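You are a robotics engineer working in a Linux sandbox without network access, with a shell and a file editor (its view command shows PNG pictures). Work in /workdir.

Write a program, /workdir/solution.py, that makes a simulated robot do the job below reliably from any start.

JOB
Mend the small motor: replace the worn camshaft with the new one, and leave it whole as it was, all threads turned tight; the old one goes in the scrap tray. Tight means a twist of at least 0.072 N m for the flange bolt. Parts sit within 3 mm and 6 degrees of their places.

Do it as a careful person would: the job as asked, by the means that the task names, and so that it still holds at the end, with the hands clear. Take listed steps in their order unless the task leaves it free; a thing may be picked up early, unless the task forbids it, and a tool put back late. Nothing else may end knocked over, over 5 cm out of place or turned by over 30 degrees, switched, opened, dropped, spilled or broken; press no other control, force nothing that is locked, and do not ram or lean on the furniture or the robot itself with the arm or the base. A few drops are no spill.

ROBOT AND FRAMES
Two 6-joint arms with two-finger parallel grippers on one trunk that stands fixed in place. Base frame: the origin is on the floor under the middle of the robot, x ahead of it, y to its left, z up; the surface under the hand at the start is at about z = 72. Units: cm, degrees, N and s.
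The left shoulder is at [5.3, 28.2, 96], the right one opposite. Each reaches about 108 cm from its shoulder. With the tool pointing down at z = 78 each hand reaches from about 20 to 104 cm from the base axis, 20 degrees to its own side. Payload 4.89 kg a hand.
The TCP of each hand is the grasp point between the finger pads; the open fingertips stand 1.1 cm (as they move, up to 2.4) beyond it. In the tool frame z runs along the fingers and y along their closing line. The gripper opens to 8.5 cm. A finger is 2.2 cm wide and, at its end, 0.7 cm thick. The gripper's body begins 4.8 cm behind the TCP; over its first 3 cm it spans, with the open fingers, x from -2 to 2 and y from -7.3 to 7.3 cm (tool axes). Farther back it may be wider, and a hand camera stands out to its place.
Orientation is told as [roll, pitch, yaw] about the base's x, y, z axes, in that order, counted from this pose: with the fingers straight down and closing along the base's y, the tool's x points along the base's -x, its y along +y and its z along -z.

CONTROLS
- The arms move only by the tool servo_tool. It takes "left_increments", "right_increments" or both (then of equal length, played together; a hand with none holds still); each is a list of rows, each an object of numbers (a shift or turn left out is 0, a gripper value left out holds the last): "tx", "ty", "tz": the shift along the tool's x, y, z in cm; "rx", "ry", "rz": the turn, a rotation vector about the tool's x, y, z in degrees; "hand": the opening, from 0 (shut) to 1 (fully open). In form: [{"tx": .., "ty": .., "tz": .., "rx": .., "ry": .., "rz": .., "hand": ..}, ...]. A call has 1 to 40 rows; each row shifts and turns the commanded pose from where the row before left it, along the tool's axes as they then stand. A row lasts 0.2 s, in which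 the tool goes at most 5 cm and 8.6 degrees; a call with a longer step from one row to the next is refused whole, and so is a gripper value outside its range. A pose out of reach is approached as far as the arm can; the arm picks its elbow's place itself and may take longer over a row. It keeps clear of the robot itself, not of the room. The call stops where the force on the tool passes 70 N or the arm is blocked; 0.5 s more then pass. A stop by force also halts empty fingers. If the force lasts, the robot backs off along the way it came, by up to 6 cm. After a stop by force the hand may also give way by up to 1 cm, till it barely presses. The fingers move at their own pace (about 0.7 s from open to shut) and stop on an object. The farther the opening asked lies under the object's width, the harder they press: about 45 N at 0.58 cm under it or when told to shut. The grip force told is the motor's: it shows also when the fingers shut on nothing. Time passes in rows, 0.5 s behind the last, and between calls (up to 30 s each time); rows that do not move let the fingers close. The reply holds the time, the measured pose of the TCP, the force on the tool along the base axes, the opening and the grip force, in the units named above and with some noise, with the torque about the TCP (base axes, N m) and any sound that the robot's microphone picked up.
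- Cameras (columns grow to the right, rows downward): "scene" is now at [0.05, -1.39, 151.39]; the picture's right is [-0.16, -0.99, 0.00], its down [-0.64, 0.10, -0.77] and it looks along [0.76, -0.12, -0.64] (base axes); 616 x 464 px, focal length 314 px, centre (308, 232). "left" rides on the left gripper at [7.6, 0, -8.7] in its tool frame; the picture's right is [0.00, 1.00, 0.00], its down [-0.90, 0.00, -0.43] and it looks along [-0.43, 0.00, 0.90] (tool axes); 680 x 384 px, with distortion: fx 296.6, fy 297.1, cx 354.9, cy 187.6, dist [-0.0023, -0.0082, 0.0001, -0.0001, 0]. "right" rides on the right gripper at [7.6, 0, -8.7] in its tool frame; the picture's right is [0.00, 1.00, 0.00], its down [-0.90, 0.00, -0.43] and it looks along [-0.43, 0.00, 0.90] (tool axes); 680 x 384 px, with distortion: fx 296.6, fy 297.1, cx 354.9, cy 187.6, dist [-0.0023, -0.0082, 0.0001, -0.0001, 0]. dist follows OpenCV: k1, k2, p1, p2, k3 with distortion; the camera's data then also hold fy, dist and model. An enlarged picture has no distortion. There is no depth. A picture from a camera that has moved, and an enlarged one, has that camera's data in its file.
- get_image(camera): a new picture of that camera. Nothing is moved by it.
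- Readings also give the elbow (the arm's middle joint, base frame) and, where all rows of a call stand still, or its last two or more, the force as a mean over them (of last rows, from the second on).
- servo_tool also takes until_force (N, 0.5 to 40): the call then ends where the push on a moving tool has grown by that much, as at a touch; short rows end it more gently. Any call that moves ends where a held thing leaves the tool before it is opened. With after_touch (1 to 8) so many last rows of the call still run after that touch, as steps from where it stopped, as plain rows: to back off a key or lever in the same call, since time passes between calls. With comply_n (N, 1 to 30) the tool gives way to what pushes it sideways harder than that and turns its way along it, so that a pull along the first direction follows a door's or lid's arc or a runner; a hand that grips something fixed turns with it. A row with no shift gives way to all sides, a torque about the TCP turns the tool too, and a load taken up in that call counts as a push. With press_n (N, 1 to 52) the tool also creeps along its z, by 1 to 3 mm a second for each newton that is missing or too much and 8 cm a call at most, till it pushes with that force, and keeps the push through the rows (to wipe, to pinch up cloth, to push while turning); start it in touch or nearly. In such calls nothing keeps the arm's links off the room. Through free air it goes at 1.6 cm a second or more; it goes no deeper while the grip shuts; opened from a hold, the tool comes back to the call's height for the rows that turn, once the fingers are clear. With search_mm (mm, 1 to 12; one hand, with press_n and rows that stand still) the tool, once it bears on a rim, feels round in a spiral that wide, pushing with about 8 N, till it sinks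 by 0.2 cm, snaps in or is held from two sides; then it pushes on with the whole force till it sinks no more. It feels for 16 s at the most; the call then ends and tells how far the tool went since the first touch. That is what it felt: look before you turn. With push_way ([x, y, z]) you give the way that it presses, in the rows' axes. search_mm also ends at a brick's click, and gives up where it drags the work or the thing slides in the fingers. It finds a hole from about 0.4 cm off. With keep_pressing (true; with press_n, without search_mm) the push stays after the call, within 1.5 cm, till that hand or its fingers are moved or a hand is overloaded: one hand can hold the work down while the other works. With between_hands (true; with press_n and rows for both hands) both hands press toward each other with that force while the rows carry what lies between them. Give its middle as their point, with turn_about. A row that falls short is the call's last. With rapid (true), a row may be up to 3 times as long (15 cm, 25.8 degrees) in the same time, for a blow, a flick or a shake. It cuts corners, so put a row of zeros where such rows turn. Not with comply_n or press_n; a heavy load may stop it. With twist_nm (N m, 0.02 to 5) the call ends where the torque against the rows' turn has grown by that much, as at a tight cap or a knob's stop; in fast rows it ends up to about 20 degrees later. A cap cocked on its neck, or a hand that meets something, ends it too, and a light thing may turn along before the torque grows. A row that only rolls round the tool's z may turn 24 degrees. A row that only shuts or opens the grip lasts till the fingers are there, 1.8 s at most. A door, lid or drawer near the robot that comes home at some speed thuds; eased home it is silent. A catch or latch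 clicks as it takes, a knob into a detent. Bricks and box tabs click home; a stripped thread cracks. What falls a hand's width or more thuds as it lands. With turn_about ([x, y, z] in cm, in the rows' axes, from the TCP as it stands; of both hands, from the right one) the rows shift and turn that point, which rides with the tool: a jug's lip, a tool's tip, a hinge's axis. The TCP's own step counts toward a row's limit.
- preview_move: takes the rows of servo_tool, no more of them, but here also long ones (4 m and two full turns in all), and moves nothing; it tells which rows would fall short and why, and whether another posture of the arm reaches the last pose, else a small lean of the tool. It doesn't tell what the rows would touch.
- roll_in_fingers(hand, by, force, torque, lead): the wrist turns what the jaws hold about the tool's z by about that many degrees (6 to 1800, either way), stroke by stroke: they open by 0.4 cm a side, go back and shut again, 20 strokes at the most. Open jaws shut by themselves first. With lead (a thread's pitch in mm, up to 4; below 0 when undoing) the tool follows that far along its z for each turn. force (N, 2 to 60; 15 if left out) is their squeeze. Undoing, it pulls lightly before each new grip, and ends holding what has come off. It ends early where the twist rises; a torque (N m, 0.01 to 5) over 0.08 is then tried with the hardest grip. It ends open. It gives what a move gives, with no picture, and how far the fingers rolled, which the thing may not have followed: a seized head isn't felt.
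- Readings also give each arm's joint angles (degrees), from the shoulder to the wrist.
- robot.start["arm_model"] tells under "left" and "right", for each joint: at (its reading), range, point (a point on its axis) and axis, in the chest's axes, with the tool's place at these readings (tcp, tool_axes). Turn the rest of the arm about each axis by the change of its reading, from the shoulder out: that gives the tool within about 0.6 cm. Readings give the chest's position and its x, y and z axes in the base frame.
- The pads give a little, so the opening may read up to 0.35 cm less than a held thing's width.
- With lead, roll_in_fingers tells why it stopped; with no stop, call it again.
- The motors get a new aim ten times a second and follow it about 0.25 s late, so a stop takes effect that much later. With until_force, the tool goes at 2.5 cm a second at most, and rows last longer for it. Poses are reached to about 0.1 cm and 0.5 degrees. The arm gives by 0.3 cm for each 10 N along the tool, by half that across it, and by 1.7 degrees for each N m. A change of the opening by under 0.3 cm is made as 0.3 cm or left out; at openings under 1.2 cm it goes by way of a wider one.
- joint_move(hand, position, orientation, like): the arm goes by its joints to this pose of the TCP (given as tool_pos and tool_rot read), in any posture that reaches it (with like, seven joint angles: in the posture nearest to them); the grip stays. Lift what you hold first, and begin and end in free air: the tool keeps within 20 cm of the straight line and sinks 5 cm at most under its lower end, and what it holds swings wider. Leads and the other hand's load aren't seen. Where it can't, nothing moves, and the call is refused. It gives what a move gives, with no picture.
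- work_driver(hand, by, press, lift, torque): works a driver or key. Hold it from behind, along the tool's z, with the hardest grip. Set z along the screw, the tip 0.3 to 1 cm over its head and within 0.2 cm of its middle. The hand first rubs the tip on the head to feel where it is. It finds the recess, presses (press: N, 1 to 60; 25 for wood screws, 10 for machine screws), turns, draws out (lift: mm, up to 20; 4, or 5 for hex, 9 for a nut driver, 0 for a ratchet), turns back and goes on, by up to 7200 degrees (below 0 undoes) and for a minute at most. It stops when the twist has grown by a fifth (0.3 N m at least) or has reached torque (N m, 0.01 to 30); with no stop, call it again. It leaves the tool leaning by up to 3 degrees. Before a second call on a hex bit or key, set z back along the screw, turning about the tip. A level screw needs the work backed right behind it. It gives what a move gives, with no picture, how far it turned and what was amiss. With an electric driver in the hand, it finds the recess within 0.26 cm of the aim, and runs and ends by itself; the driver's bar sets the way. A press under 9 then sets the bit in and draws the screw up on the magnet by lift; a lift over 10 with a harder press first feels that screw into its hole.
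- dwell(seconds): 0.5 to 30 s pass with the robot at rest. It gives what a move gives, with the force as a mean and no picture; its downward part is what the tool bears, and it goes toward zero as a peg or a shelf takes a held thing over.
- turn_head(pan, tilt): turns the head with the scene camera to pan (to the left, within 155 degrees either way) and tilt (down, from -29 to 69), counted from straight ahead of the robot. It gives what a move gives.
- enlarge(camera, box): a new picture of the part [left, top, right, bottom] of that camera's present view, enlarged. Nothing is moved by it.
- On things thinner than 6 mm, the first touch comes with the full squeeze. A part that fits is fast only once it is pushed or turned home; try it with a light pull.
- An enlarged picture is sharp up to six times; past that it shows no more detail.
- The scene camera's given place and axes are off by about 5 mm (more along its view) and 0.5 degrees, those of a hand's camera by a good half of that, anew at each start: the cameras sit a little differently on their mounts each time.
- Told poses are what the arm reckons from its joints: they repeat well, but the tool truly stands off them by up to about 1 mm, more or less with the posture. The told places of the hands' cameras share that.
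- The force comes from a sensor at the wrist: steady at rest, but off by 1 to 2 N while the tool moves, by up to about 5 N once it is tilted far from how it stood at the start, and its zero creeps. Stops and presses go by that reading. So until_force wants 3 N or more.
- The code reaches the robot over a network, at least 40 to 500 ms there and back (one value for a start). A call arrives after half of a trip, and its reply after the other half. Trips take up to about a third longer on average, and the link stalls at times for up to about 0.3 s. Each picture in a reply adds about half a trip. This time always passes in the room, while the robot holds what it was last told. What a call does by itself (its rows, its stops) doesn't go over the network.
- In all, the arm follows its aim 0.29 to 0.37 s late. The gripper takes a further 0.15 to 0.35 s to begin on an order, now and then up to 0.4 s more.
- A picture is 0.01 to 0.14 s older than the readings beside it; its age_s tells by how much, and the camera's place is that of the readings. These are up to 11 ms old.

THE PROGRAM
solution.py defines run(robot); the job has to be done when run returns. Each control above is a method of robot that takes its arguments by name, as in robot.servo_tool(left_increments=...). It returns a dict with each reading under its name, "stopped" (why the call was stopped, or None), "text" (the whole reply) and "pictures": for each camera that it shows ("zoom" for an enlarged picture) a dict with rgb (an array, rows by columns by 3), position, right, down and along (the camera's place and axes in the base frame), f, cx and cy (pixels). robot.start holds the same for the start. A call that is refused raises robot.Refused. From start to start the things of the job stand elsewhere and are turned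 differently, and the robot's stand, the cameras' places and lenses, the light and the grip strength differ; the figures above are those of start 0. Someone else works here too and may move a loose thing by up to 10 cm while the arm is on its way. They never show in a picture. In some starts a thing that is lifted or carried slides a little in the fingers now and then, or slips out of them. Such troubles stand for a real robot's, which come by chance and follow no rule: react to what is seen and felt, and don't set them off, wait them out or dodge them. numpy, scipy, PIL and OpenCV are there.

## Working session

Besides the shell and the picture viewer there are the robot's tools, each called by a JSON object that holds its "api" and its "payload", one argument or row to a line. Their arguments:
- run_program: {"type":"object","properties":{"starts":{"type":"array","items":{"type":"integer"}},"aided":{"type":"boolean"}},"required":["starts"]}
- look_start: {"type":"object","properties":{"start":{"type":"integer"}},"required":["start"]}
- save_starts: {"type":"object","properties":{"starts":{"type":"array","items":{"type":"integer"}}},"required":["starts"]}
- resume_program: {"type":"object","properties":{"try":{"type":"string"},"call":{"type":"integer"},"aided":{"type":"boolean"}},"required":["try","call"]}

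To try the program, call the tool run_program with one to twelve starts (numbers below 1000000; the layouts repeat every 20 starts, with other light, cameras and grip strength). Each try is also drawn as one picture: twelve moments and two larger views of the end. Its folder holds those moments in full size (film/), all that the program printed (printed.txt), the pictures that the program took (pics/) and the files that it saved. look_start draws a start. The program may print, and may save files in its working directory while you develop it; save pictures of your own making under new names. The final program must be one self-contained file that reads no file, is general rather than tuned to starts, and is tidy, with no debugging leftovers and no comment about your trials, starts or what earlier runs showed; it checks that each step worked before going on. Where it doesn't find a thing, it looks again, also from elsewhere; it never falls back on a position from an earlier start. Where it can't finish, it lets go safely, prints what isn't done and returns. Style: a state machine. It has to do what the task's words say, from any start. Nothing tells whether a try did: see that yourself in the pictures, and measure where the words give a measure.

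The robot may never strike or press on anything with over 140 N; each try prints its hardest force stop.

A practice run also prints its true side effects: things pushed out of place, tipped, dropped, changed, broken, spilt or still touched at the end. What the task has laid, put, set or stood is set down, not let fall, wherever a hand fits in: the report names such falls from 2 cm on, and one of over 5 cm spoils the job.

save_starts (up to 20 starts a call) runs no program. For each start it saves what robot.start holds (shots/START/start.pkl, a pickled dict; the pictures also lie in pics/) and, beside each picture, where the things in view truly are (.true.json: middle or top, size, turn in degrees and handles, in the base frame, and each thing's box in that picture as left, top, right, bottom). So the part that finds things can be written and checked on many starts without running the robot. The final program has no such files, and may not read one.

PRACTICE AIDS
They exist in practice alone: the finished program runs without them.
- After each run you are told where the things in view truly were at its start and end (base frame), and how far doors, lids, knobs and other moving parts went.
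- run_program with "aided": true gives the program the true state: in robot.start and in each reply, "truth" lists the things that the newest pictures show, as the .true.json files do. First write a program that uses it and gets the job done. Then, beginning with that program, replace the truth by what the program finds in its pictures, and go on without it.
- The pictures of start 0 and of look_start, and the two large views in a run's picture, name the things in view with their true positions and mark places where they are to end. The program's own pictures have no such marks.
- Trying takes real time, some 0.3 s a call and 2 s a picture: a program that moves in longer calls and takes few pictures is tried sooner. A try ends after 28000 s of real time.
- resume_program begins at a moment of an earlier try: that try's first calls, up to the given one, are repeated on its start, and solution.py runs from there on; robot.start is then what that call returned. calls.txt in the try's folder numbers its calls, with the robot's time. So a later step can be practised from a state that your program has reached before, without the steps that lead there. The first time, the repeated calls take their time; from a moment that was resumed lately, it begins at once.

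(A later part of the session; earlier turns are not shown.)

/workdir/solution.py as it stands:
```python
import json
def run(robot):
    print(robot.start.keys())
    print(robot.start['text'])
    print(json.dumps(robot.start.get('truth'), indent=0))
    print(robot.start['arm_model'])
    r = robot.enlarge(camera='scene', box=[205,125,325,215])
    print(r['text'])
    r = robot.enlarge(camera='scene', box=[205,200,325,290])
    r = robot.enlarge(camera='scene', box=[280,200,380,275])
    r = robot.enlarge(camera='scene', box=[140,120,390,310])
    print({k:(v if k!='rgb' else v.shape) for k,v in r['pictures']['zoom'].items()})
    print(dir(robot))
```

View /workdir/runs/002_start0/film.png

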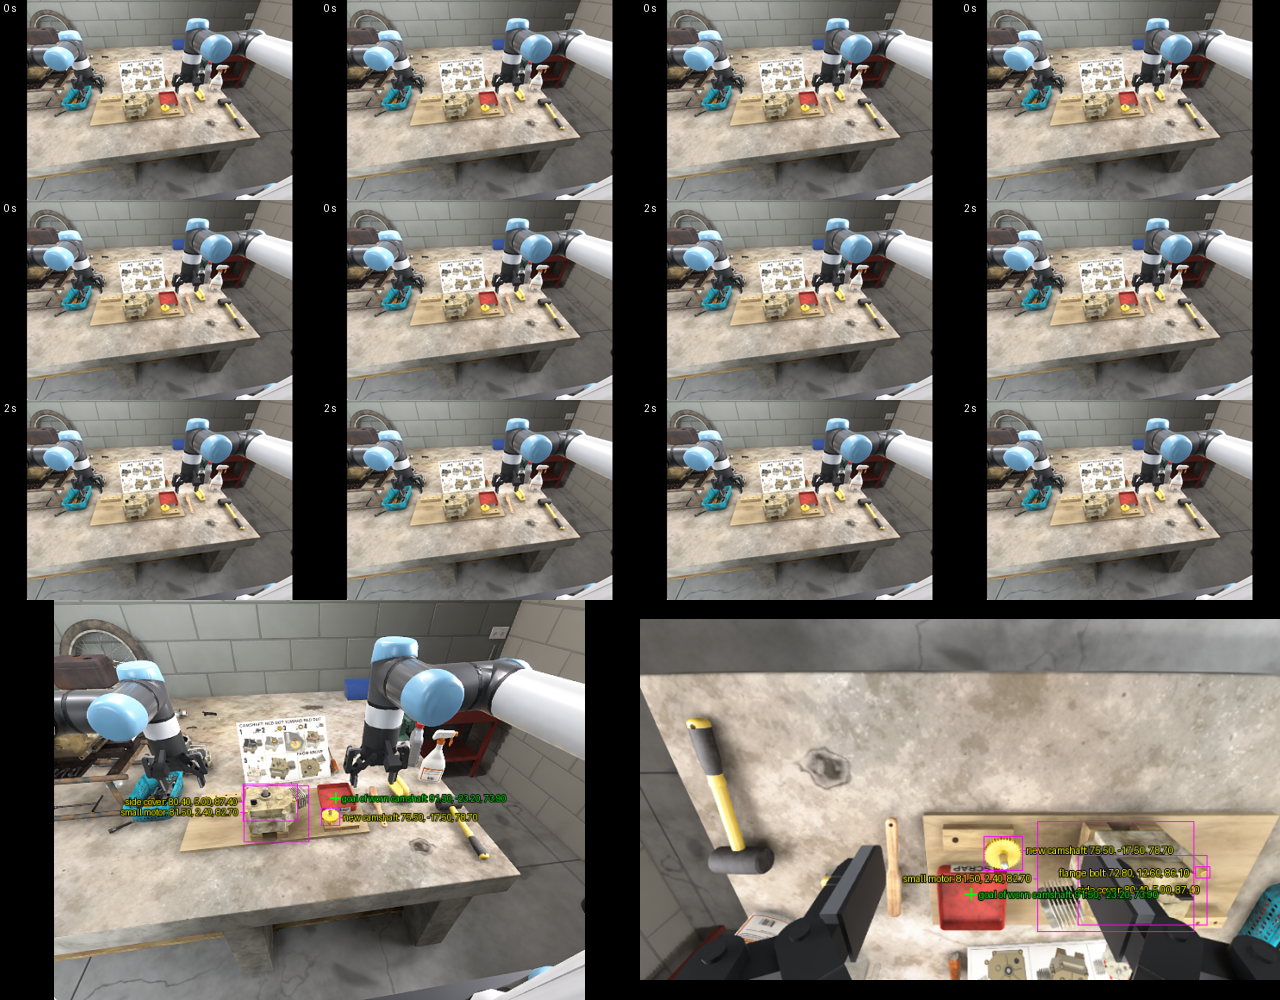

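View /workdir/runs/002_start0/pics/001_zoom.png

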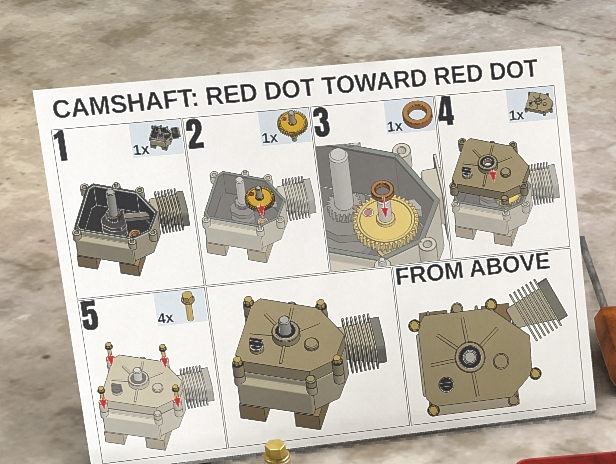

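View /workdir/runs/002_start0/pics/002_zoom.png

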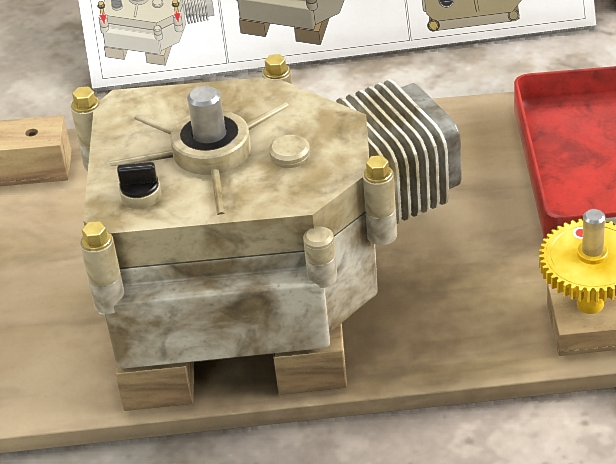

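View /workdir/runs/002_start0/pics/003_zoom.png

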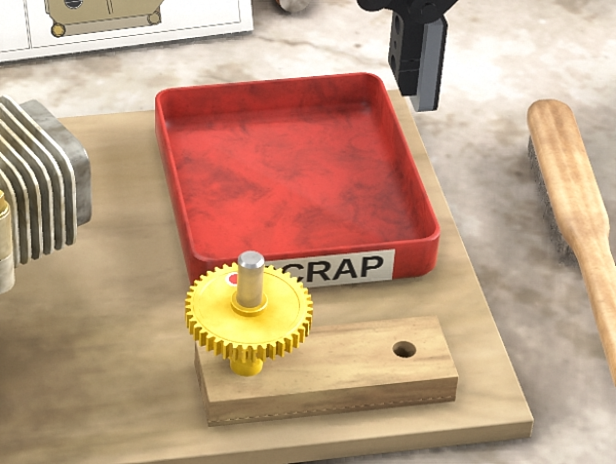

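View /workdir/runs/002_start0/pics/004_zoom.png

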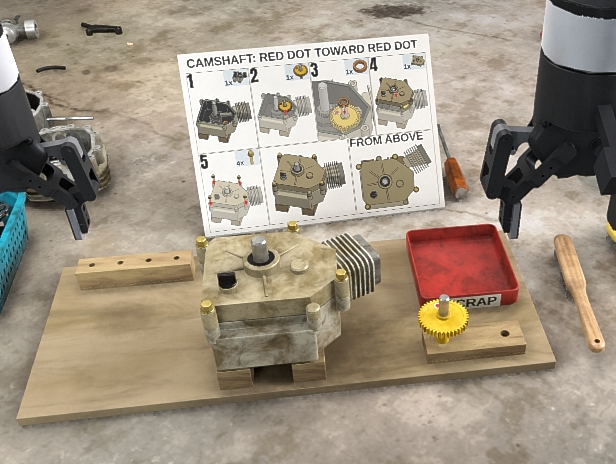

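```bash
cd /workdir; mkdir -p tmp; cat > tmp/mont.py <<'EOF'
import pickle, json, cv2, numpy as np
ims=[]
for s in range(20):
    d=pickle.load(open(f'shots/{s}/start.pkl','rb'))
    im=d['pictures']['scene']['rgb'][:,:,::-1].copy()
    cv2.putText(im,str(s),(10,30),0,1,(0,0,255),2)
    ims.append(im)
    th={}
    for c in ['scene','left','right']:
        for t in json.load(open(f'shots/{s}/pics/000_{c}.true.json'))['things']:
            th[(t['name'],tuple(t.get('centre',t.get('top'))))]=t
    print(s,'L',d['left_tool_pos'],d['left_tool_rot'],'R',d['right_tool_pos'],d['right_tool_rot'],'chest',d['chest position'],d['head pan, tilt'], d['pictures']['scene']['f'],d['pictures']['left']['f'],d['pictures']['left']['rgb'].shape)
    for k,t in sorted(th.items()):
        print('    ',k,t['size'],t['yaw'],t.get('foot_top_z'))
for k in range(0,20,4):
    cv2.imwrite(f'tmp/m{k//4}.png',np.vstack([np.hstack(ims[k:k+2]),np.hstack(ims[k+2:k+4])]))
EOF
python3 tmp/mont.py
```

```text
0 L [63.83, 25.61, 107.68] [0.0, 0.0, 0.0] R [51.29, -22.53, 113.22] [0.1, 0.0, -0.1] chest [0.03, -0.0, 96.0] [-9.2, 40.1] 314.0 296.6 (384, 680, 3)
     ('flange bolt', (72.8, 12.6, 86.1)) [1.7, 1.7, 4.9] -90.0 [83.7, 88.6]
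     ('flange bolt', (76.5, -4.1, 86.1)) [1.7, 1.7, 4.9] -90.0 [83.7, 88.6]
     ('flange bolt', (86.1, 14.1, 86.1)) [1.7, 1.7, 4.9] -90.0 [83.7, 88.6]
     ('new camshaft', (75.5, -17.5, 78.7)) [6.5, 6.5, 9.6] 10.0 [73.9, 83.5]
     ('scrap tray', (91.5, -23.2, 73.9)) [14.0, 16.0] -90.0 None
     ('side cover', (80.4, 5.0, 87.4)) [20.0, 17.1, 5.2] -90.0 [84.8, 90.0]
     ('small motor', (81.5, 2.4, 82.7)) [25.2, 19.3, 18.5] -90.0 [73.5, 92.0]
1 L [65.29, 29.07, 107.49] [0.0, 0.0, -0.1] R [60.7, -29.98, 107.46] [0.0, 0.0, 0.0] chest [0.01, 0.01, 96.0] [1.0, 43.8] 251.1 296.6 (384, 680, 3)
     ('engine board', (76.5, 8.0, 74.4)) [72.0, 31.0, 4.9] -90.0 [72.0, 76.9]
     ('flange bolt', (62.8, 17.6, 86.1)) [1.7, 1.7, 4.9] -90.0 [83.7, 88.6]
     ('flange bolt', (66.5, 0.9, 86.1)) [1.7, 1.7, 4.9] -90.0 [83.7, 88.6]
     ('flange bolt', (76.1, 19.1, 86.1)) [1.7, 1.7, 4.9] -90.0 [83.7, 88.6]
     ('flange bolt', (78.0, 6.8, 86.1)) [1.7, 1.7, 4.9] -90.0 [83.7, 88.6]
     ('new camshaft', (65.5, -12.5, 78.7)) [6.5, 6.5, 9.6] 10.0 [73.9, 83.5]
     ('scrap tray', (81.5, -18.2, 73.9)) [14.0, 16.0] -90.0 None
     ('scrap tray', (81.5, -18.2, 75.1)) [15.0, 17.0, 3.2] -90.0 [73.5, 76.7]
     ('scrubbing brush', (83.7, -48.0, 76.2)) [16.3, 6.3, 8.4] 5.0 [72.0, 80.4]
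     ('side cover', (70.4, 10.0, 87.4)) [20.0, 17.1, 5.2] -90.0 [84.8, 90.0]
     ('small motor', (71.5, 7.4, 82.7)) [25.2, 19.3, 18.5] -90.0 [73.5, 92.0]
     ('wire brush', (74.0, -35.0, 74.0)) [26.6, 3.0, 4.0] -6.0 [72.0, 76.0]
2 L [55.16, 26.14, 109.98] [0.0, 0.0, 0.0] R [55.55, -26.84, 112.6] [0.0, 0.0, 0.0] chest [-0.0, -0.01, 96.0] [8.2, 34.2] 314.8 296.6 (384, 680, 3)
     ('flange bolt', (67.8, 12.6, 86.1)) [1.7, 1.7, 4.9] -90.0 [83.7, 88.6]
     ('flange bolt', (71.5, -4.1, 86.1)) [1.7, 1.7, 4.9] -90.0 [83.7, 88.6]
     ('flange bolt', (81.1, 14.1, 86.1)) [1.7, 1.7, 4.9] -90.0 [83.7, 88.6]
     ('flange bolt', (83.0, 1.8, 86.1)) [1.7, 1.7, 4.9] -90.0 [83.7, 88.6]
     ('new camshaft', (70.5, -17.5, 78.7)) [6.5, 6.5, 9.6] 10.0 [73.9, 83.5]
     ('scrap tray', (86.5, -23.2, 73.9)) [14.0, 16.0] -90.0 None
     ('side cover', (75.4, 5.0, 87.4)) [20.0, 17.1, 5.2] -90.0 [84.8, 90.0]
     ('small motor', (76.5, 2.4, 82.7)) [25.2, 19.3, 18.5] -90.0 [73.5, 92.0]
3 L [52.67, 18.95, 112.49] [-0.1, 0.1, 0.1] R [68.26, -35.66, 106.29] [-0.1, 0.0, 0.0] chest [0.01, 0.03, 95.99] [-7.0, 42.8] 292.0 296.6 (384, 680, 3)
     ('flange bolt', (67.8, 12.6, 86.1)) [1.7, 1.7, 4.9] -90.0 [83.7, 88.6]
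     ('flange bolt', (71.5, -4.1, 86.1)) [1.7, 1.7, 4.9] -90.0 [83.7, 88.6]
     ('flange bolt', (81.1, 14.1, 86.1)) [1.7, 1.7, 4.9] -90.0 [83.7, 88.6]
     ('flange bolt', (83.0, 1.8, 86.1)) [1.7, 1.7, 4.9] -90.0 [83.7, 88.6]
     ('new camshaft', (70.5, -17.5, 78.7)) [6.5, 6.5, 9.6] 10.0 [73.9, 83.5]
     ('scrap tray', (86.5, -23.2, 73.9)) [14.0, 16.0] -90.0 None
     ('scrap tray', (86.5, -23.2, 75.1)) [15.0, 17.0, 3.2] -90.0 [73.5, 76.7]
     ('scrubbing brush', (88.7, -53.0, 76.2)) [16.3, 6.3, 8.4] 5.0 [72.0, 80.4]
     ('side cover', (75.4, 5.0, 87.4)) [20.0, 17.1, 5.2] -90.0 [84.8, 90.0]
     ('small motor', (76.5, 2.4, 82.7)) [25.2, 19.3, 18.5] -90.0 [73.5, 92.0]
     ('wire brush', (79.0, -40.0, 74.0)) [26.6, 3.0, 4.0] -6.0 [72.0, 76.0]
4 L [51.58, 21.88, 107.79] [0.0, 0.0, -0.1] R [67.93, -37.27, 106.29] [-0.1, 0.0, 0.0] chest [-0.01, 0.01, 96.01] [1.0, 43.5] 243.2 296.6 (384, 680, 3)
     ('flange bolt', (67.8, 12.6, 86.1)) [1.7, 1.7, 4.9] -90.0 [83.7, 88.6]
     ('flange bolt', (71.5, -4.1, 86.1)) [1.7, 1.7, 4.9] -90.0 [83.7, 88.6]
     ('flange bolt', (81.1, 14.1, 86.1)) [1.7, 1.7, 4.9] -90.0 [83.7, 88.6]
     ('flange bolt', (83.0, 1.8, 86.1)) [1.7, 1.7, 4.9] -90.0 [83.7, 88.6]
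     ('new camshaft', (70.5, -17.5, 78.7)) [6.5, 6.5, 9.6] 10.0 [73.9, 83.5]
     ('scrap tray', (86.5, -23.2, 73.9)) [14.0, 16.0] -90.0 None
     ('scrap tray', (86.5, -23.2, 75.1)) [15.0, 17.0, 3.2] -90.0 [73.5, 76.7]
     ('scrubbing brush', (88.7, -53.0, 76.2)) [16.3, 6.3, 8.4] 5.0 [72.0, 80.4]
     ('side cover', (75.4, 5.0, 87.4)) [20.0, 17.1, 5.2] -90.0 [84.8, 90.0]
     ('small motor', (76.5, 2.4, 82.7)) [25.2, 19.3, 18.5] -90.0 [73.5, 92.0]
     ('wire brush', (79.0, -40.0, 74.0)) [26.6, 3.0, 4.0] -6.0 [72.0, 76.0]
5 L [51.08, 23.12, 112.85] [0.0, -0.1, 0.0] R [56.03, -24.62, 105.8] [-0.1, -0.1, 0.1] chest [0.01, -0.0, 96.0] [-6.4, 42.4] 270.2 296.6 (384, 680, 3)
     ('flange bolt', (67.8, 12.6, 86.1)) [1.7, 1.7, 4.9] -90.0 [83.7, 88.6]
     ('flange bolt', (71.5, -4.1, 86.1)) [1.7, 1.7, 4.9] -90.0 [83.7, 88.6]
     ('flange bolt', (81.1, 14.1, 86.1)) [1.7, 1.7, 4.9] -90.0 [83.7, 88.6]
     ('new camshaft', (70.5, -17.5, 78.7)) [6.5, 6.5, 9.6] 10.0 [73.9, 83.5]
     ('scrap tray', (86.5, -23.2, 73.9)) [14.0, 16.0] -90.0 None
     ('scrap tray', (86.5, -23.2, 75.1)) [15.0, 17.0, 3.2] -90.0 [73.5, 76.7]
     ('side cover', (75.4, 5.0, 87.4)) [20.0, 17.1, 5.2] -90.0 [84.8, 90.0]
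     ('small motor', (76.5, 2.4, 82.7)) [25.2, 19.3, 18.5] -90.0 [73.5, 92.0]
     ('wire brush', (79.0, -40.0, 74.0)) [26.6, 3.0, 4.0] -6.0 [72.0, 76.0]
6 L [54.06, 14.86, 111.19] [0.0, 0.0, 0.0] R [51.11, -23.12, 111.4] [0.0, -0.1, 0.0] chest [-0.01, 0.0, 95.99] [-1.5, 42.7] 260.7 296.6 (384, 680, 3)
     ('flange bolt', (67.8, 12.6, 86.1)) [1.7, 1.7, 4.9] -90.0 [83.7, 88.6]
     ('flange bolt', (81.1, 14.1, 86.1)) [1.7, 1.7, 4.9] -90.0 [83.7, 88.6]
     ('flange bolt', (83.0, 1.8, 86.1)) [1.7, 1.7, 4.9] -90.0 [83.7, 88.6]
     ('new camshaft', (70.5, -17.5, 78.7)) [6.5, 6.5, 9.6] 10.0 [73.9, 83.5]
     ('scrap tray', (86.5, -23.2, 73.9)) [14.0, 16.0] -90.0 None
     ('side cover', (75.4, 5.0, 87.4)) [20.0, 17.1, 5.2] -90.0 [84.8, 90.0]
     ('small motor', (76.5, 2.4, 82.7)) [25.2, 19.3, 18.5] -90.0 [73.5, 92.0]
7 L [63.62, 30.56, 103.01] [0.0, 0.0, 0.0] R [65.53, -34.84, 107.69] [0.0, 0.0, 0.0] chest [0.0, -0.0, 95.99] [7.6, 33.3] 279.2 296.6 (384, 680, 3)
     ('engine board', (81.5, 3.0, 74.4)) [72.0, 31.0, 4.9] -90.0 [72.0, 76.9]
     ('flange bolt', (67.8, 12.7, 86.1)) [1.7, 1.7, 4.9] -90.0 [83.7, 88.6]
     ('flange bolt', (71.5, -4.1, 86.1)) [1.7, 1.7, 4.9] -90.0 [83.7, 88.6]
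     ('flange bolt', (83.0, 1.8, 86.1)) [1.7, 1.7, 4.9] -90.0 [83.7, 88.6]
     ('new camshaft', (70.5, -17.5, 78.7)) [6.5, 6.5, 9.6] 10.0 [73.9, 83.5]
     ('scrap tray', (86.5, -23.2, 73.9)) [14.0, 16.0] -90.0 None
     ('scrap tray', (86.5, -23.2, 75.1)) [15.0, 17.0, 3.2] -90.0 [73.5, 76.7]
     ('scrubbing brush', (88.7, -53.0, 76.2)) [16.3, 6.3, 8.4] 5.0 [72.0, 80.4]
     ('side cover', (75.4, 5.0, 87.4)) [20.0, 17.1, 5.2] -90.0 [84.8, 90.0]
     ('small motor', (76.5, 2.4, 82.7)) [25.2, 19.3, 18.5] -90.0 [73.5, 92.0]
     ('wire brush', (79.0, -40.0, 74.0)) [26.6, 3.0, 4.0] -6.0 [72.0, 76.0]
8 L [61.13, 26.22, 106.23] [0.0, 0.0, 0.0] R [62.35, -31.75, 113.41] [0.0, 0.0, 0.0] chest [-0.0, -0.01, 96.02] [-7.1, 43.3] 305.1 296.6 (384, 680, 3)
     ('flange bolt', (67.8, 12.6, 86.1)) [1.7, 1.7, 4.9] -90.0 [83.7, 88.6]
     ('flange bolt', (71.5, -4.1, 86.1)) [1.7, 1.7, 4.9] -90.0 [83.7, 88.6]
     ('flange bolt', (81.1, 14.1, 86.1)) [1.7, 1.7, 4.9] -90.0 [83.7, 88.6]
     ('flange bolt', (83.0, 1.8, 86.1)) [1.7, 1.7, 4.9] -90.0 [83.7, 88.6]
     ('new camshaft', (70.5, -17.5, 78.7)) [6.5, 6.5, 9.6] 10.0 [73.9, 83.5]
     ('scrap tray', (86.5, -23.2, 73.9)) [14.0, 16.0] -90.0 None
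     ('side cover', (75.4, 5.0, 87.4)) [20.0, 17.1, 5.2] -90.0 [84.8, 90.0]
     ('small motor', (76.5, 2.4, 82.7)) [25.2, 19.3, 18.5] -90.0 [73.5, 92.0]
     ('wire brush', (79.0, -40.0, 74.0)) [26.6, 3.0, 4.0] -6.0 [72.0, 76.0]
9 L [68.44, 30.91, 104.23] [0.0, 0.0, 0.0] R [59.3, -34.21, 111.12] [0.0, 0.0, 0.0] chest [-0.01, -0.0, 96.0] [-0.4, 43.2] 260.6 296.6 (384, 680, 3)
     ('12 mm tee wrench', (97.8, 53.2, 78.2)) [16.2, 16.2, 1.8] -92.0 [74.1, 82.3]
     ('engine board', (81.5, 3.0, 74.4)) [72.0, 31.0, 4.9] -90.0 [72.0, 76.9]
     ('flange bolt', (67.8, 12.6, 86.1)) [1.7, 1.7, 4.9] -90.0 [83.7, 88.6]
     ('flange bolt', (71.5, -4.1, 86.1)) [1.7, 1.7, 4.9] -90.0 [83.7, 88.6]
     ('flange bolt', (81.1, 14.1, 86.1)) [1.7, 1.7, 4.9] -90.0 [83.7, 88.6]
     ('flange bolt', (83.0, 1.8, 86.1)) [1.7, 1.7, 4.9] -90.0 [83.7, 88.6]
     ('new camshaft', (70.5, -17.5, 78.7)) [6.5, 6.5, 9.6] 10.0 [73.9, 83.5]
     ('pliers', (97.3, 49.4, 73.8)) [17.3, 4.0, 1.6] 2.0 [72.9, 74.7]
     ('scrap tray', (86.5, -23.2, 73.9)) [14.0, 16.0] -90.0 None
     ('side cover', (75.4, 5.0, 87.4)) [20.0, 17.1, 5.2] -90.0 [84.8, 90.0]
     ('small motor', (76.5, 2.4, 82.7)) [25.2, 19.3, 18.5] -90.0 [73.5, 92.0]
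     ('spanner', (97.2, 49.9, 77.8)) [24.6, 3.8, 0.6] 178.0 [77.1, 78.5]
     ('wire brush', (79.0, -40.0, 74.0)) [26.6, 3.0, 4.0] -6.0 [72.0, 76.0]
10 L [52.95, 18.54, 112.71] [0.0, 0.0, 0.0] R [53.62, -16.29, 113.11] [0.0, 0.0, 0.0] chest [-0.01, 0.0, 96.0] [10.8, 35.2] 236.4 296.6 (384, 680, 3)
     ('flange bolt', (62.8, 17.7, 86.1)) [1.7, 1.7, 4.9] -90.0 [83.7, 88.6]
     ('flange bolt', (66.5, 0.9, 86.1)) [1.7, 1.7, 4.9] -90.0 [83.7, 88.6]
     ('flange bolt', (76.1, 19.1, 86.1)) [1.7, 1.7, 4.9] -90.0 [83.7, 88.6]
     ('flange bolt', (78.0, 6.8, 86.1)) [1.7, 1.7, 4.9] -90.0 [83.7, 88.6]
     ('new camshaft', (65.5, -12.5, 78.7)) [6.5, 6.5, 9.6] 10.0 [73.9, 83.5]
     ('scrap tray', (81.5, -18.2, 73.9)) [14.0, 16.0] -90.0 None
     ('side cover', (70.4, 10.0, 87.4)) [20.0, 17.1, 5.2] -90.0 [84.8, 90.0]
     ('small motor', (71.5, 7.4, 82.7)) [25.2, 19.3, 18.5] -90.0 [73.5, 92.0]
11 L [53.99, 26.47, 108.25] [0.0, -0.1, 0.0] R [67.87, -20.6, 103.1] [0.0, 0.0, 0.0] chest [-0.02, 0.0, 95.99] [2.7, 45.3] 265.1 296.6 (384, 680, 3)
     ('engine board', (76.5, 8.0, 74.4)) [72.0, 31.0, 4.9] -90.0 [72.0, 76.9]
     ('flange bolt', (62.8, 17.6, 86.1)) [1.7, 1.7, 4.9] -90.0 [83.7, 88.6]
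     ('flange bolt', (66.5, 0.9, 86.1)) [1.7, 1.7, 4.9] -90.0 [83.7, 88.6]
     ('flange bolt', (76.1, 19.1, 86.1)) [1.7, 1.7, 4.9] -90.0 [83.7, 88.6]
     ('flange bolt', (78.0, 6.8, 86.1)) [1.7, 1.7, 4.9] -90.0 [83.7, 88.6]
     ('new camshaft', (65.5, -12.5, 78.7)) [6.5, 6.5, 9.6] 10.0 [73.9, 83.5]
     ('scrap tray', (81.5, -18.2, 73.9)) [14.0, 16.0] -90.0 None
     ('scrap tray', (81.5, -18.2, 75.1)) [15.0, 17.0, 3.2] -90.0 [73.5, 76.7]
     ('scrubbing brush', (83.7, -48.0, 76.2)) [16.3, 6.3, 8.4] 5.0 [72.0, 80.4]
     ('side cover', (70.4, 10.0, 87.4)) [20.0, 17.1, 5.2] -90.0 [84.8, 90.0]
     ('small motor', (71.5, 7.4, 82.7)) [25.2, 19.3, 18.5] -90.0 [73.5, 92.0]
     ('wire brush', (74.0, -35.0, 74.0)) [26.6, 3.0, 4.0] -6.0 [72.0, 76.0]
12 L [64.58, 23.0, 103.23] [0.0, 0.1, -0.1] R [67.88, -27.67, 103.76] [0.0, -0.1, 0.0] chest [0.02, 0.0, 95.99] [-8.1, 42.3] 317.0 296.6 (384, 680, 3)
     ('engine board', (81.5, 3.0, 74.4)) [72.0, 31.0, 4.9] -90.0 [72.0, 76.9]
     ('flange bolt', (67.8, 12.6, 86.1)) [1.7, 1.7, 4.9] -90.0 [83.7, 88.6]
     ('flange bolt', (71.5, -4.1, 86.1)) [1.7, 1.7, 4.9] -90.0 [83.7, 88.6]
     ('flange bolt', (81.1, 14.1, 86.1)) [1.7, 1.7, 4.9] -90.0 [83.7, 88.6]
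     ('flange bolt', (83.0, 1.8, 86.1)) [1.7, 1.7, 4.9] -90.0 [83.7, 88.6]
     ('new camshaft', (70.5, -17.5, 78.7)) [6.5, 6.5, 9.6] 10.0 [73.9, 83.5]
     ('scrap tray', (86.5, -23.2, 73.9)) [14.0, 16.0] -90.0 None
     ('scrap tray', (86.5, -23.2, 75.1)) [15.0, 17.0, 3.2] -90.0 [73.5, 76.7]
     ('scrubbing brush', (88.7, -53.0, 76.2)) [16.3, 6.3, 8.4] 5.0 [72.0, 80.4]
     ('side cover', (75.4, 5.0, 87.4)) [20.0, 17.1, 5.2] -90.0 [84.8, 90.0]
     ('small motor', (76.5, 2.4, 82.7)) [25.2, 19.3, 18.5] -90.0 [73.5, 92.0]
     ('wire brush', (79.0, -40.0, 74.0)) [26.6, 3.0, 4.0] -6.0 [72.0, 76.0]
13 L [63.43, 23.3, 103.36] [0.0, 0.0, 0.0] R [52.63, -19.16, 112.33] [0.1, 0.0, -0.1] chest [-0.0, 0.0, 96.0] [-5.5, 40.7] 290.4 296.6 (384, 680, 3)
     ('engine board', (76.5, 8.0, 74.4)) [72.0, 31.0, 4.9] -90.0 [72.0, 76.9]
     ('flange bolt', (62.8, 17.6, 86.1)) [1.7, 1.7, 4.9] -90.0 [83.7, 88.6]
     ('flange bolt', (66.5, 0.9, 86.1)) [1.7, 1.7, 4.9] -90.0 [83.7, 88.6]
     ('flange bolt', (76.1, 19.1, 86.1)) [1.7, 1.7, 4.9] -90.0 [83.7, 88.6]
     ('flange bolt', (78.0, 6.8, 86.1)) [1.7, 1.7, 4.9] -90.0 [83.7, 88.6]
     ('new camshaft', (65.5, -12.5, 78.7)) [6.5, 6.5, 9.6] 10.0 [73.9, 83.5]
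     ('scrap tray', (81.5, -18.2, 73.9)) [14.0, 16.0] -90.0 None
     ('side cover', (70.4, 10.0, 87.4)) [20.0, 17.1, 5.2] -90.0 [84.8, 90.0]
     ('small motor', (71.5, 7.4, 82.7)) [25.2, 19.3, 18.5] -90.0 [73.5, 92.0]
14 L [50.73, 23.82, 112.26] [0.0, 0.0, 0.0] R [55.97, -20.58, 112.86] [0.0, 0.0, -0.1] chest [-0.0, -0.01, 96.01] [-6.2, 34.3] 306.2 296.6 (384, 680, 3)
     ('flange bolt', (72.8, 12.6, 86.1)) [1.7, 1.7, 4.9] -90.0 [83.7, 88.6]
     ('flange bolt', (76.5, -4.1, 86.1)) [1.7, 1.7, 4.9] -90.0 [83.7, 88.6]
     ('flange bolt', (86.1, 14.1, 86.1)) [1.7, 1.7, 4.9] -90.0 [83.7, 88.6]
     ('flange bolt', (88.0, 1.8, 86.1)) [1.7, 1.7, 4.9] -90.0 [83.7, 88.6]
     ('new camshaft', (75.5, -17.5, 78.7)) [6.5, 6.5, 9.6] 10.0 [73.9, 83.5]
     ('scrap tray', (91.5, -23.2, 73.9)) [14.0, 16.0] -90.0 None
     ('side cover', (80.4, 5.0, 87.4)) [20.0, 17.1, 5.2] -90.0 [84.8, 90.0]
15 L [54.32, 13.94, 108.73] [0.0, 0.0, 0.0] R [64.28, -29.44, 105.18] [0.0, 0.1, 0.0] chest [0.0, 0.0, 95.99] [-5.9, 42.6] 298.9 296.6 (384, 680, 3)
     ('flange bolt', (67.8, 7.6, 86.1)) [1.7, 1.7, 4.9] -90.0 [83.7, 88.6]
     ('flange bolt', (71.5, -9.1, 86.1)) [1.7, 1.7, 4.9] -90.0 [83.7, 88.6]
     ('flange bolt', (81.1, 9.1, 86.1)) [1.7, 1.7, 4.9] -90.0 [83.7, 88.6]
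     ('flange bolt', (83.0, -3.2, 86.1)) [1.7, 1.7, 4.9] -90.0 [83.7, 88.6]
     ('new camshaft', (70.5, -22.5, 78.7)) [6.5, 6.5, 9.6] 10.0 [73.9, 83.5]
     ('scrap tray', (86.5, -28.2, 73.9)) [14.0, 16.0] -90.0 None
     ('scrap tray', (86.5, -28.2, 75.1)) [15.0, 17.0, 3.2] -90.0 [73.5, 76.7]
     ('side cover', (75.4, 0.0, 87.4)) [20.0, 17.1, 5.2] -90.0 [84.8, 90.0]
     ('small motor', (76.5, -2.6, 82.7)) [25.2, 19.3, 18.5] -90.0 [73.5, 92.0]
     ('wire brush', (79.0, -45.0, 74.0)) [26.6, 3.0, 4.0] -6.0 [72.0, 76.0]
16 L [50.41, 24.52, 105.29] [0.0, 0.0, 0.0] R [66.71, -31.07, 106.08] [0.0, 0.0, -0.1] chest [-0.01, -0.0, 95.99] [-4.8, 42.8] 263.3 296.6 (384, 680, 3)
     ('flange bolt', (67.8, 12.6, 86.1)) [1.7, 1.7, 4.9] -90.0 [83.7, 88.6]
     ('flange bolt', (71.5, -4.1, 86.1)) [1.7, 1.7, 4.9] -90.0 [83.7, 88.6]
     ('flange bolt', (81.1, 14.1, 86.1)) [1.7, 1.7, 4.9] -90.0 [83.7, 88.6]
     ('flange bolt', (83.0, 1.8, 86.1)) [1.7, 1.7, 4.9] -90.0 [83.7, 88.6]
     ('new camshaft', (70.5, -17.5, 78.7)) [6.5, 6.5, 9.6] 10.0 [73.9, 83.5]
     ('scrap tray', (86.5, -23.2, 73.9)) [14.0, 16.0] -90.0 None
     ('scrap tray', (86.5, -23.2, 75.1)) [15.0, 17.0, 3.2] -90.0 [73.5, 76.7]
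     ('scrubbing brush', (88.7, -53.0, 76.2)) [16.3, 6.3, 8.4] 5.0 [72.0, 80.4]
     ('side cover', (75.4, 5.0, 87.4)) [20.0, 17.1, 5.2] -90.0 [84.8, 90.0]
     ('small motor', (76.5, 2.4, 82.7)) [25.2, 19.3, 18.5] -90.0 [73.5, 92.0]
     ('wire brush', (79.0, -40.0, 74.0)) [26.6, 3.0, 4.0] -6.0 [72.0, 76.0]
17 L [52.27, 20.49, 113.7] [0.0, 0.0, 0.1] R [68.23, -39.01, 103.28] [0.0, -0.1, -0.1] chest [-0.0, -0.0, 96.01] [-2.9, 42.8] 269.7 296.6 (384, 680, 3)
     ('flange bolt', (67.8, 12.6, 86.1)) [1.7, 1.7, 4.9] -90.0 [83.7, 88.6]
     ('flange bolt', (71.5, -4.1, 86.1)) [1.7, 1.7, 4.9] -90.0 [83.7, 88.6]
     ('flange bolt', (81.1, 14.1, 86.1)) [1.7, 1.7, 4.9] -90.0 [83.7, 88.6]
     ('new camshaft', (70.5, -17.5, 78.7)) [6.5, 6.5, 9.6] 10.0 [73.9, 83.5]
     ('rubber mallet', (63.0, -71.0, 74.9)) [31.9, 10.1, 5.8] -2.0 [72.0, 77.8]
     ('scrap tray', (86.5, -23.2, 73.9)) [14.0, 16.0] -90.0 None
     ('scrap tray', (86.5, -23.2, 75.1)) [15.0, 17.0, 3.2] -90.0 [73.5, 76.7]
     ('scrubbing brush', (88.7, -53.0, 76.2)) [16.3, 6.3, 8.4] 5.0 [72.0, 80.4]
     ('side cover', (75.4, 5.0, 87.4)) [20.0, 17.1, 5.2] -90.0 [84.8, 90.0]
     ('wire brush', (79.0, -40.0, 74.0)) [26.6, 3.0, 4.0] -6.0 [72.0, 76.0]
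18 L [52.93, 18.43, 107.35] [0.0, -0.1, 0.0] R [62.71, -26.68, 106.73] [0.0, -0.1, 0.0] chest [0.01, -0.0, 95.99] [-3.6, 44.0] 237.4 296.6 (384, 680, 3)
     ('engine board', (76.5, 8.0, 74.4)) [72.0, 31.0, 4.9] -90.0 [72.0, 76.9]
     ('flange bolt', (62.8, 17.6, 86.1)) [1.7, 1.7, 4.9] -90.0 [83.7, 88.6]
     ('flange bolt', (66.5, 0.9, 86.1)) [1.7, 1.7, 4.9] -90.0 [83.7, 88.6]
     ('flange bolt', (76.1, 19.1, 86.1)) [1.7, 1.7, 4.9] -90.0 [83.7, 88.6]
     ('flange bolt', (78.0, 6.8, 86.1)) [1.7, 1.7, 4.9] -90.0 [83.7, 88.6]
     ('new camshaft', (65.5, -12.5, 78.7)) [6.5, 6.5, 9.6] 10.0 [73.9, 83.5]
     ('scrap tray', (81.5, -18.2, 73.9)) [14.0, 16.0] -90.0 None
     ('scrap tray', (81.5, -18.2, 75.1)) [15.0, 17.0, 3.2] -90.0 [73.5, 76.7]
     ('scrubbing brush', (83.7, -48.0, 76.2)) [16.3, 6.3, 8.4] 5.0 [72.0, 80.4]
     ('side cover', (70.4, 10.0, 87.4)) [20.0, 17.1, 5.2] -90.0 [84.8, 90.0]
     ('small motor', (71.5, 7.4, 82.7)) [25.2, 19.3, 18.5] -90.0 [73.5, 92.0]
     ('wire brush', (74.0, -35.0, 74.0)) [26.6, 3.0, 4.0] -6.0 [72.0, 76.0]
19 L [54.85, 11.4, 107.55] [0.0, 0.0, 0.0] R [61.94, -36.08, 107.95] [-0.2, -0.1, 0.0] chest [0.01, 0.02, 96.01] [0.9, 35.0] 264.3 296.6 (384, 680, 3)
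     ('engine board', (76.5, -2.0, 74.4)) [72.0, 31.0, 4.9] -90.0 [72.0, 76.9]
     ('flange bolt', (62.8, 7.6, 86.1)) [1.7, 1.7, 4.9] -90.0 [83.7, 88.6]
     ('flange bolt', (66.5, -9.1, 86.1)) [1.7, 1.7, 4.9] -90.0 [83.7, 88.6]
     ('flange bolt', (76.1, 9.1, 86.1)) [1.7, 1.7, 4.9] -90.0 [83.7, 88.6]
     ('flange bolt', (78.0, -3.2, 86.1)) [1.7, 1.7, 4.9] -90.0 [83.7, 88.6]
     ('new camshaft', (65.5, -22.5, 78.7)) [6.5, 6.5, 9.6] 10.0 [73.9, 83.5]
     ('scrap tray', (81.5, -28.2, 73.9)) [14.0, 16.0] -90.0 None
     ('scrap tray', (81.5, -28.2, 75.1)) [15.0, 17.0, 3.2] -90.0 [73.5, 76.7]
     ('scrubbing brush', (83.7, -58.0, 76.2)) [16.3, 6.3, 8.4] 5.0 [72.0, 80.4]
     ('side cover', (70.4, 0.0, 87.4)) [20.0, 17.1, 5.2] -90.0 [84.8, 90.0]
     ('small motor', (71.5, -2.6, 82.7)) [25.2, 19.3, 18.5] -90.0 [73.5, 92.0]
     ('wire brush', (74.0, -45.0, 74.0)) [26.6, 3.0, 4.0] -6.0 [72.0, 76.0]
```

View /workdir/tmp/m0.png

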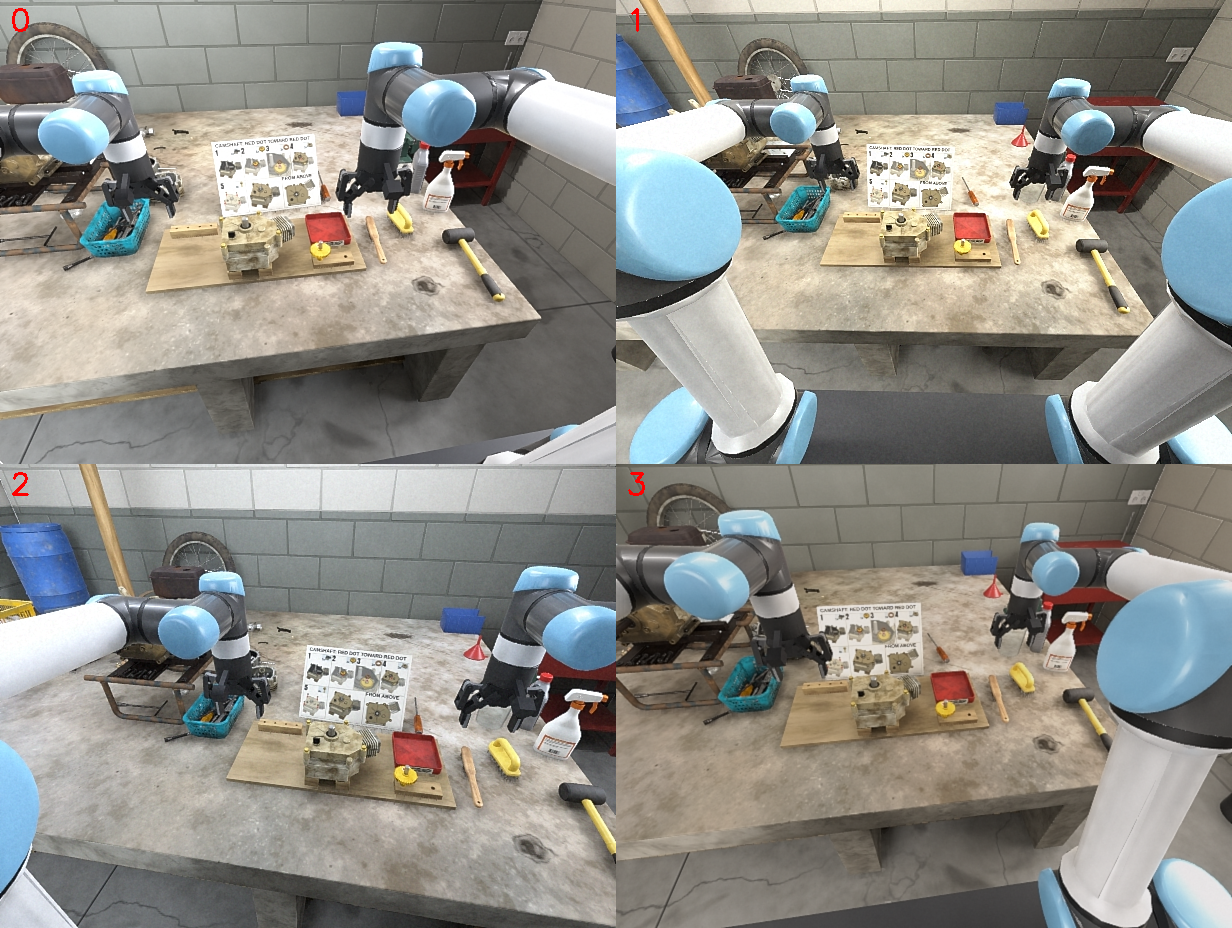

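View /workdir/tmp/m2.png

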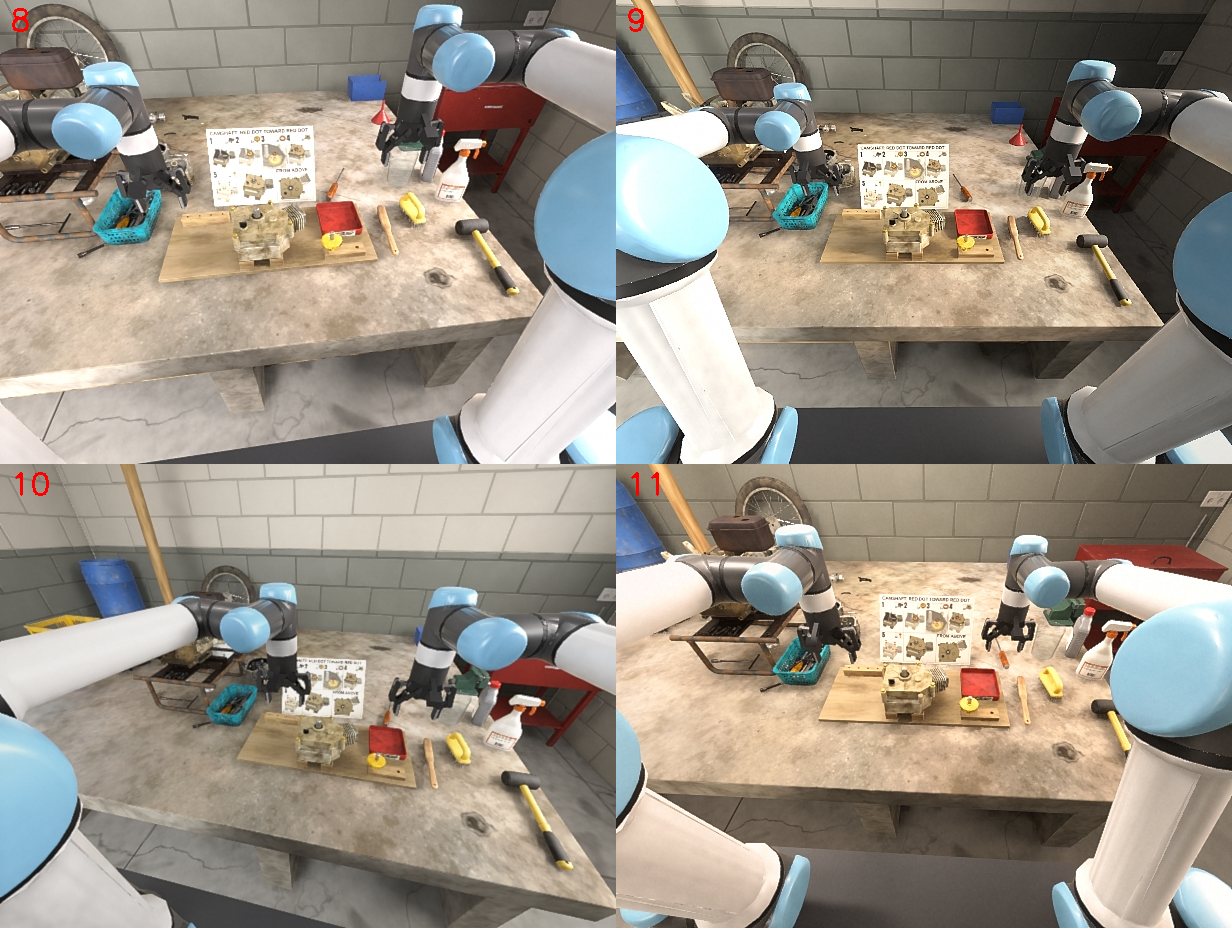

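View /workdir/tmp/m4.png

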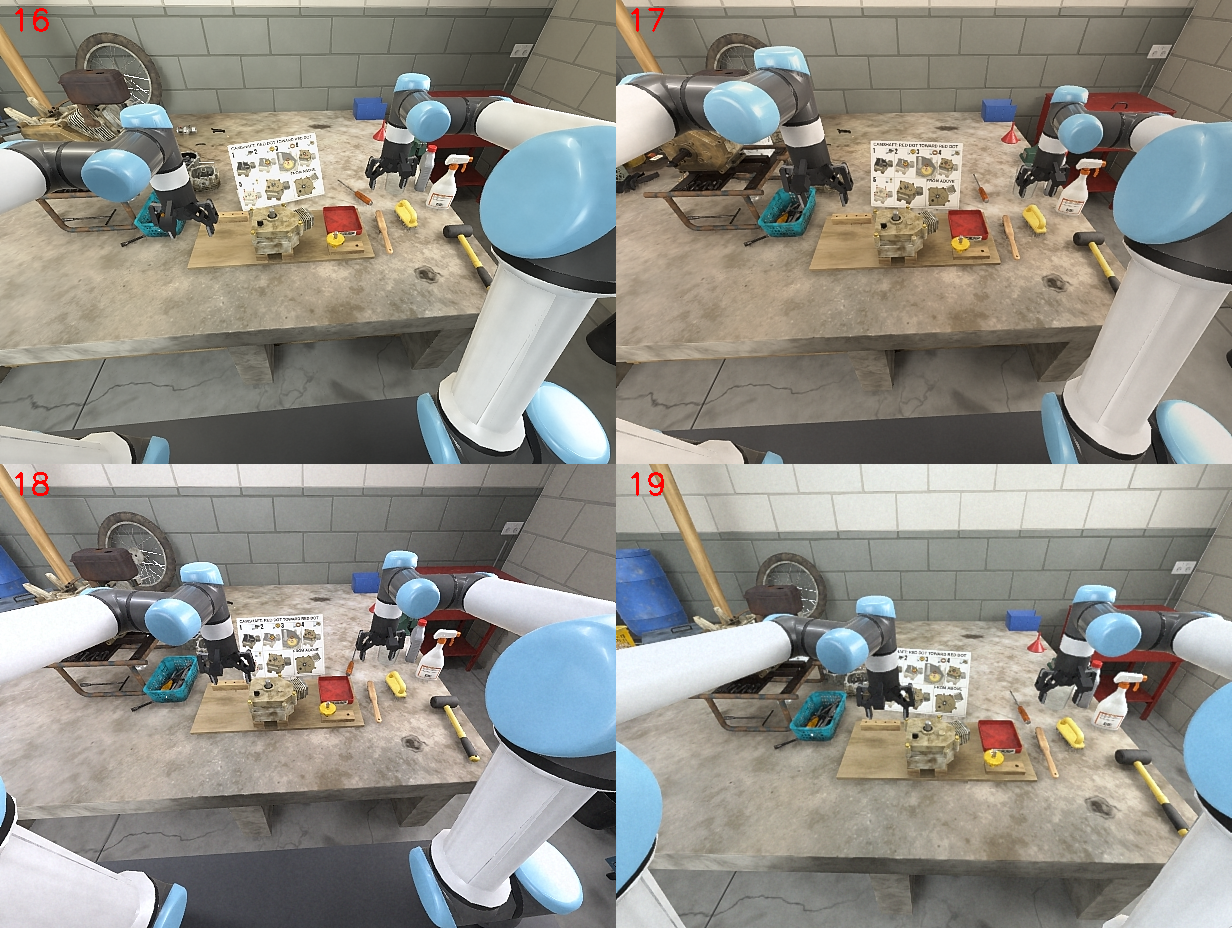

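```bash
cd /workdir; mkdir -p dev; cat > dev/lib0.py <<'EOF'
import json, pickle, time
import numpy as np, cv2
from scipy.spatial.transform import Rotation as Rot
R0 = np.diag([-1.,1.,-1.])
def rmat(rpy): return Rot.from_euler('xyz', rpy, degrees=True).as_matrix() @ R0
class Arm:
    def __init__(s, robot, side, st):
        s.robot, s.side, s.st = robot, side, st
    @property
    def r(s): return s.st['r']
    @property
    def pos(s): return np.array(s.r[s.side+'_tool_pos'],float)
    @property
    def R(s): return rmat(s.r[s.side+'_tool_rot'])
    @property
    def F(s): return np.array(s.r[s.side+'_force'],float)
    @property
    def gap(s): return s.r[s.side+'_finger_gap']
    def show(s, tag=''):
        r=s.r; k=s.side
        print(f"[{r['clock']}] {tag} {k} pos {r[k+'_tool_pos']} rot {r[k+'_tool_rot']} F {r[k+'_force']} T {r[k+'_wrist_torque']} gap {r[k+'_finger_gap']} gf {r[k+'_grasp_force']} stopped {r['stopped']}")
        extra=[l for l in r['text'].split('\n') if not l.startswith(('left_','right_','clock','chest','head pan'))]
        if extra: print('      ', ' | '.join(extra))
    def rows(s, rows, **kw):
        s.st['r'] = s.robot.servo_tool(**{s.side+'_increments': rows}, **kw)
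        return s.r
    def plan(s, pos, rpy=None, hand=None, step=4.0, astep=8.0):
        p0, Ra = s.pos, s.R
        Rb = Ra if rpy is None else rmat(rpy)
        d = np.array(pos,float)-p0
        rv = Rot.from_matrix(Ra.T@Rb).as_rotvec(degrees=True)
        n = int(max(1, np.ceil(np.linalg.norm(d)/step), np.ceil(np.linalg.norm(rv)/astep)))
        out=[]; R=Ra
        for i in range(n):
            t = R.T@d/n
            row=dict(tx=t[0],ty=t[1],tz=t[2],rx=rv[0]/n,ry=rv[1]/n,rz=rv[2]/n)
            row={k:float(v) for k,v in row.items()}
            if hand is not None: row['hand']=float(hand)
            out.append(row); R=R@Rot.from_rotvec(rv/n,degrees=True).as_matrix()
        return out
    def go(s, pos, rpy=None, hand=None, step=4.0, astep=8.0, **kw):
        rows=s.plan(pos,rpy,hand,step,astep)
        for i in range(0,len(rows),40):
            s.rows(rows[i:i+40], **kw)
            if s.r['stopped']: break
        return s.r
    def rel(s, d, **kw): return s.go(s.pos+np.array(d,float), **kw)
    def grip(s, cm, n=1): return s.rows([{'hand':float(cm/8.5)}]*n)
    def call(s, name, **kw):
        s.st['r']=getattr(s.robot,name)(**kw); return s.r
def arms(robot):
    st={'r':robot.start}
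    return Arm(robot,'left',st), Arm(robot,'right',st)
def truth(r, names=None):
    for t in r.get('truth') or []:
        if names is None or any(n in t['name'] for n in names): print('    T', t)
EOF
cat > dev/e1.py <<'EOF'
def run(robot):
    L,R=arms(robot)
    L.go([78,8,104],[0,0,0]); L.show(); print(L.r['text']); print(L.r.keys(), L.r['pictures'].keys())
    r=robot.get_image(camera='left'); print(r.keys(), r['text'])
    L.go([84,6,104],[0,25,0]); L.show()
    r=robot.get_image(camera='left'); truth(r)
    r=robot.enlarge(camera='left', box=[185,0,525,192]); print(r['pictures']['zoom']['rgb'].shape)
    L.go([84,6,98],[0,0,0]); L.show()
    r=robot.get_image(camera='left'); truth(r)
    L.go([95,28,90],[0,0,0]); L.show()
    r=robot.get_image(camera='left'); truth(r)
    L.go([80,28,95],[0,0,0]); L.show()
    r=robot.get_image(camera='left'); truth(r)
    R.go([77,-20,100],[0,0,0]); R.show()
    R.go([77,-20,90],[0,0,0]); R.show()
    r=robot.get_image(camera='right'); truth(r)
    r=robot.enlarge(camera='right', box=[300,50,480,200])
EOF
cat dev/lib0.py dev/e1.py > solution.py
```

```text
(no output)
```

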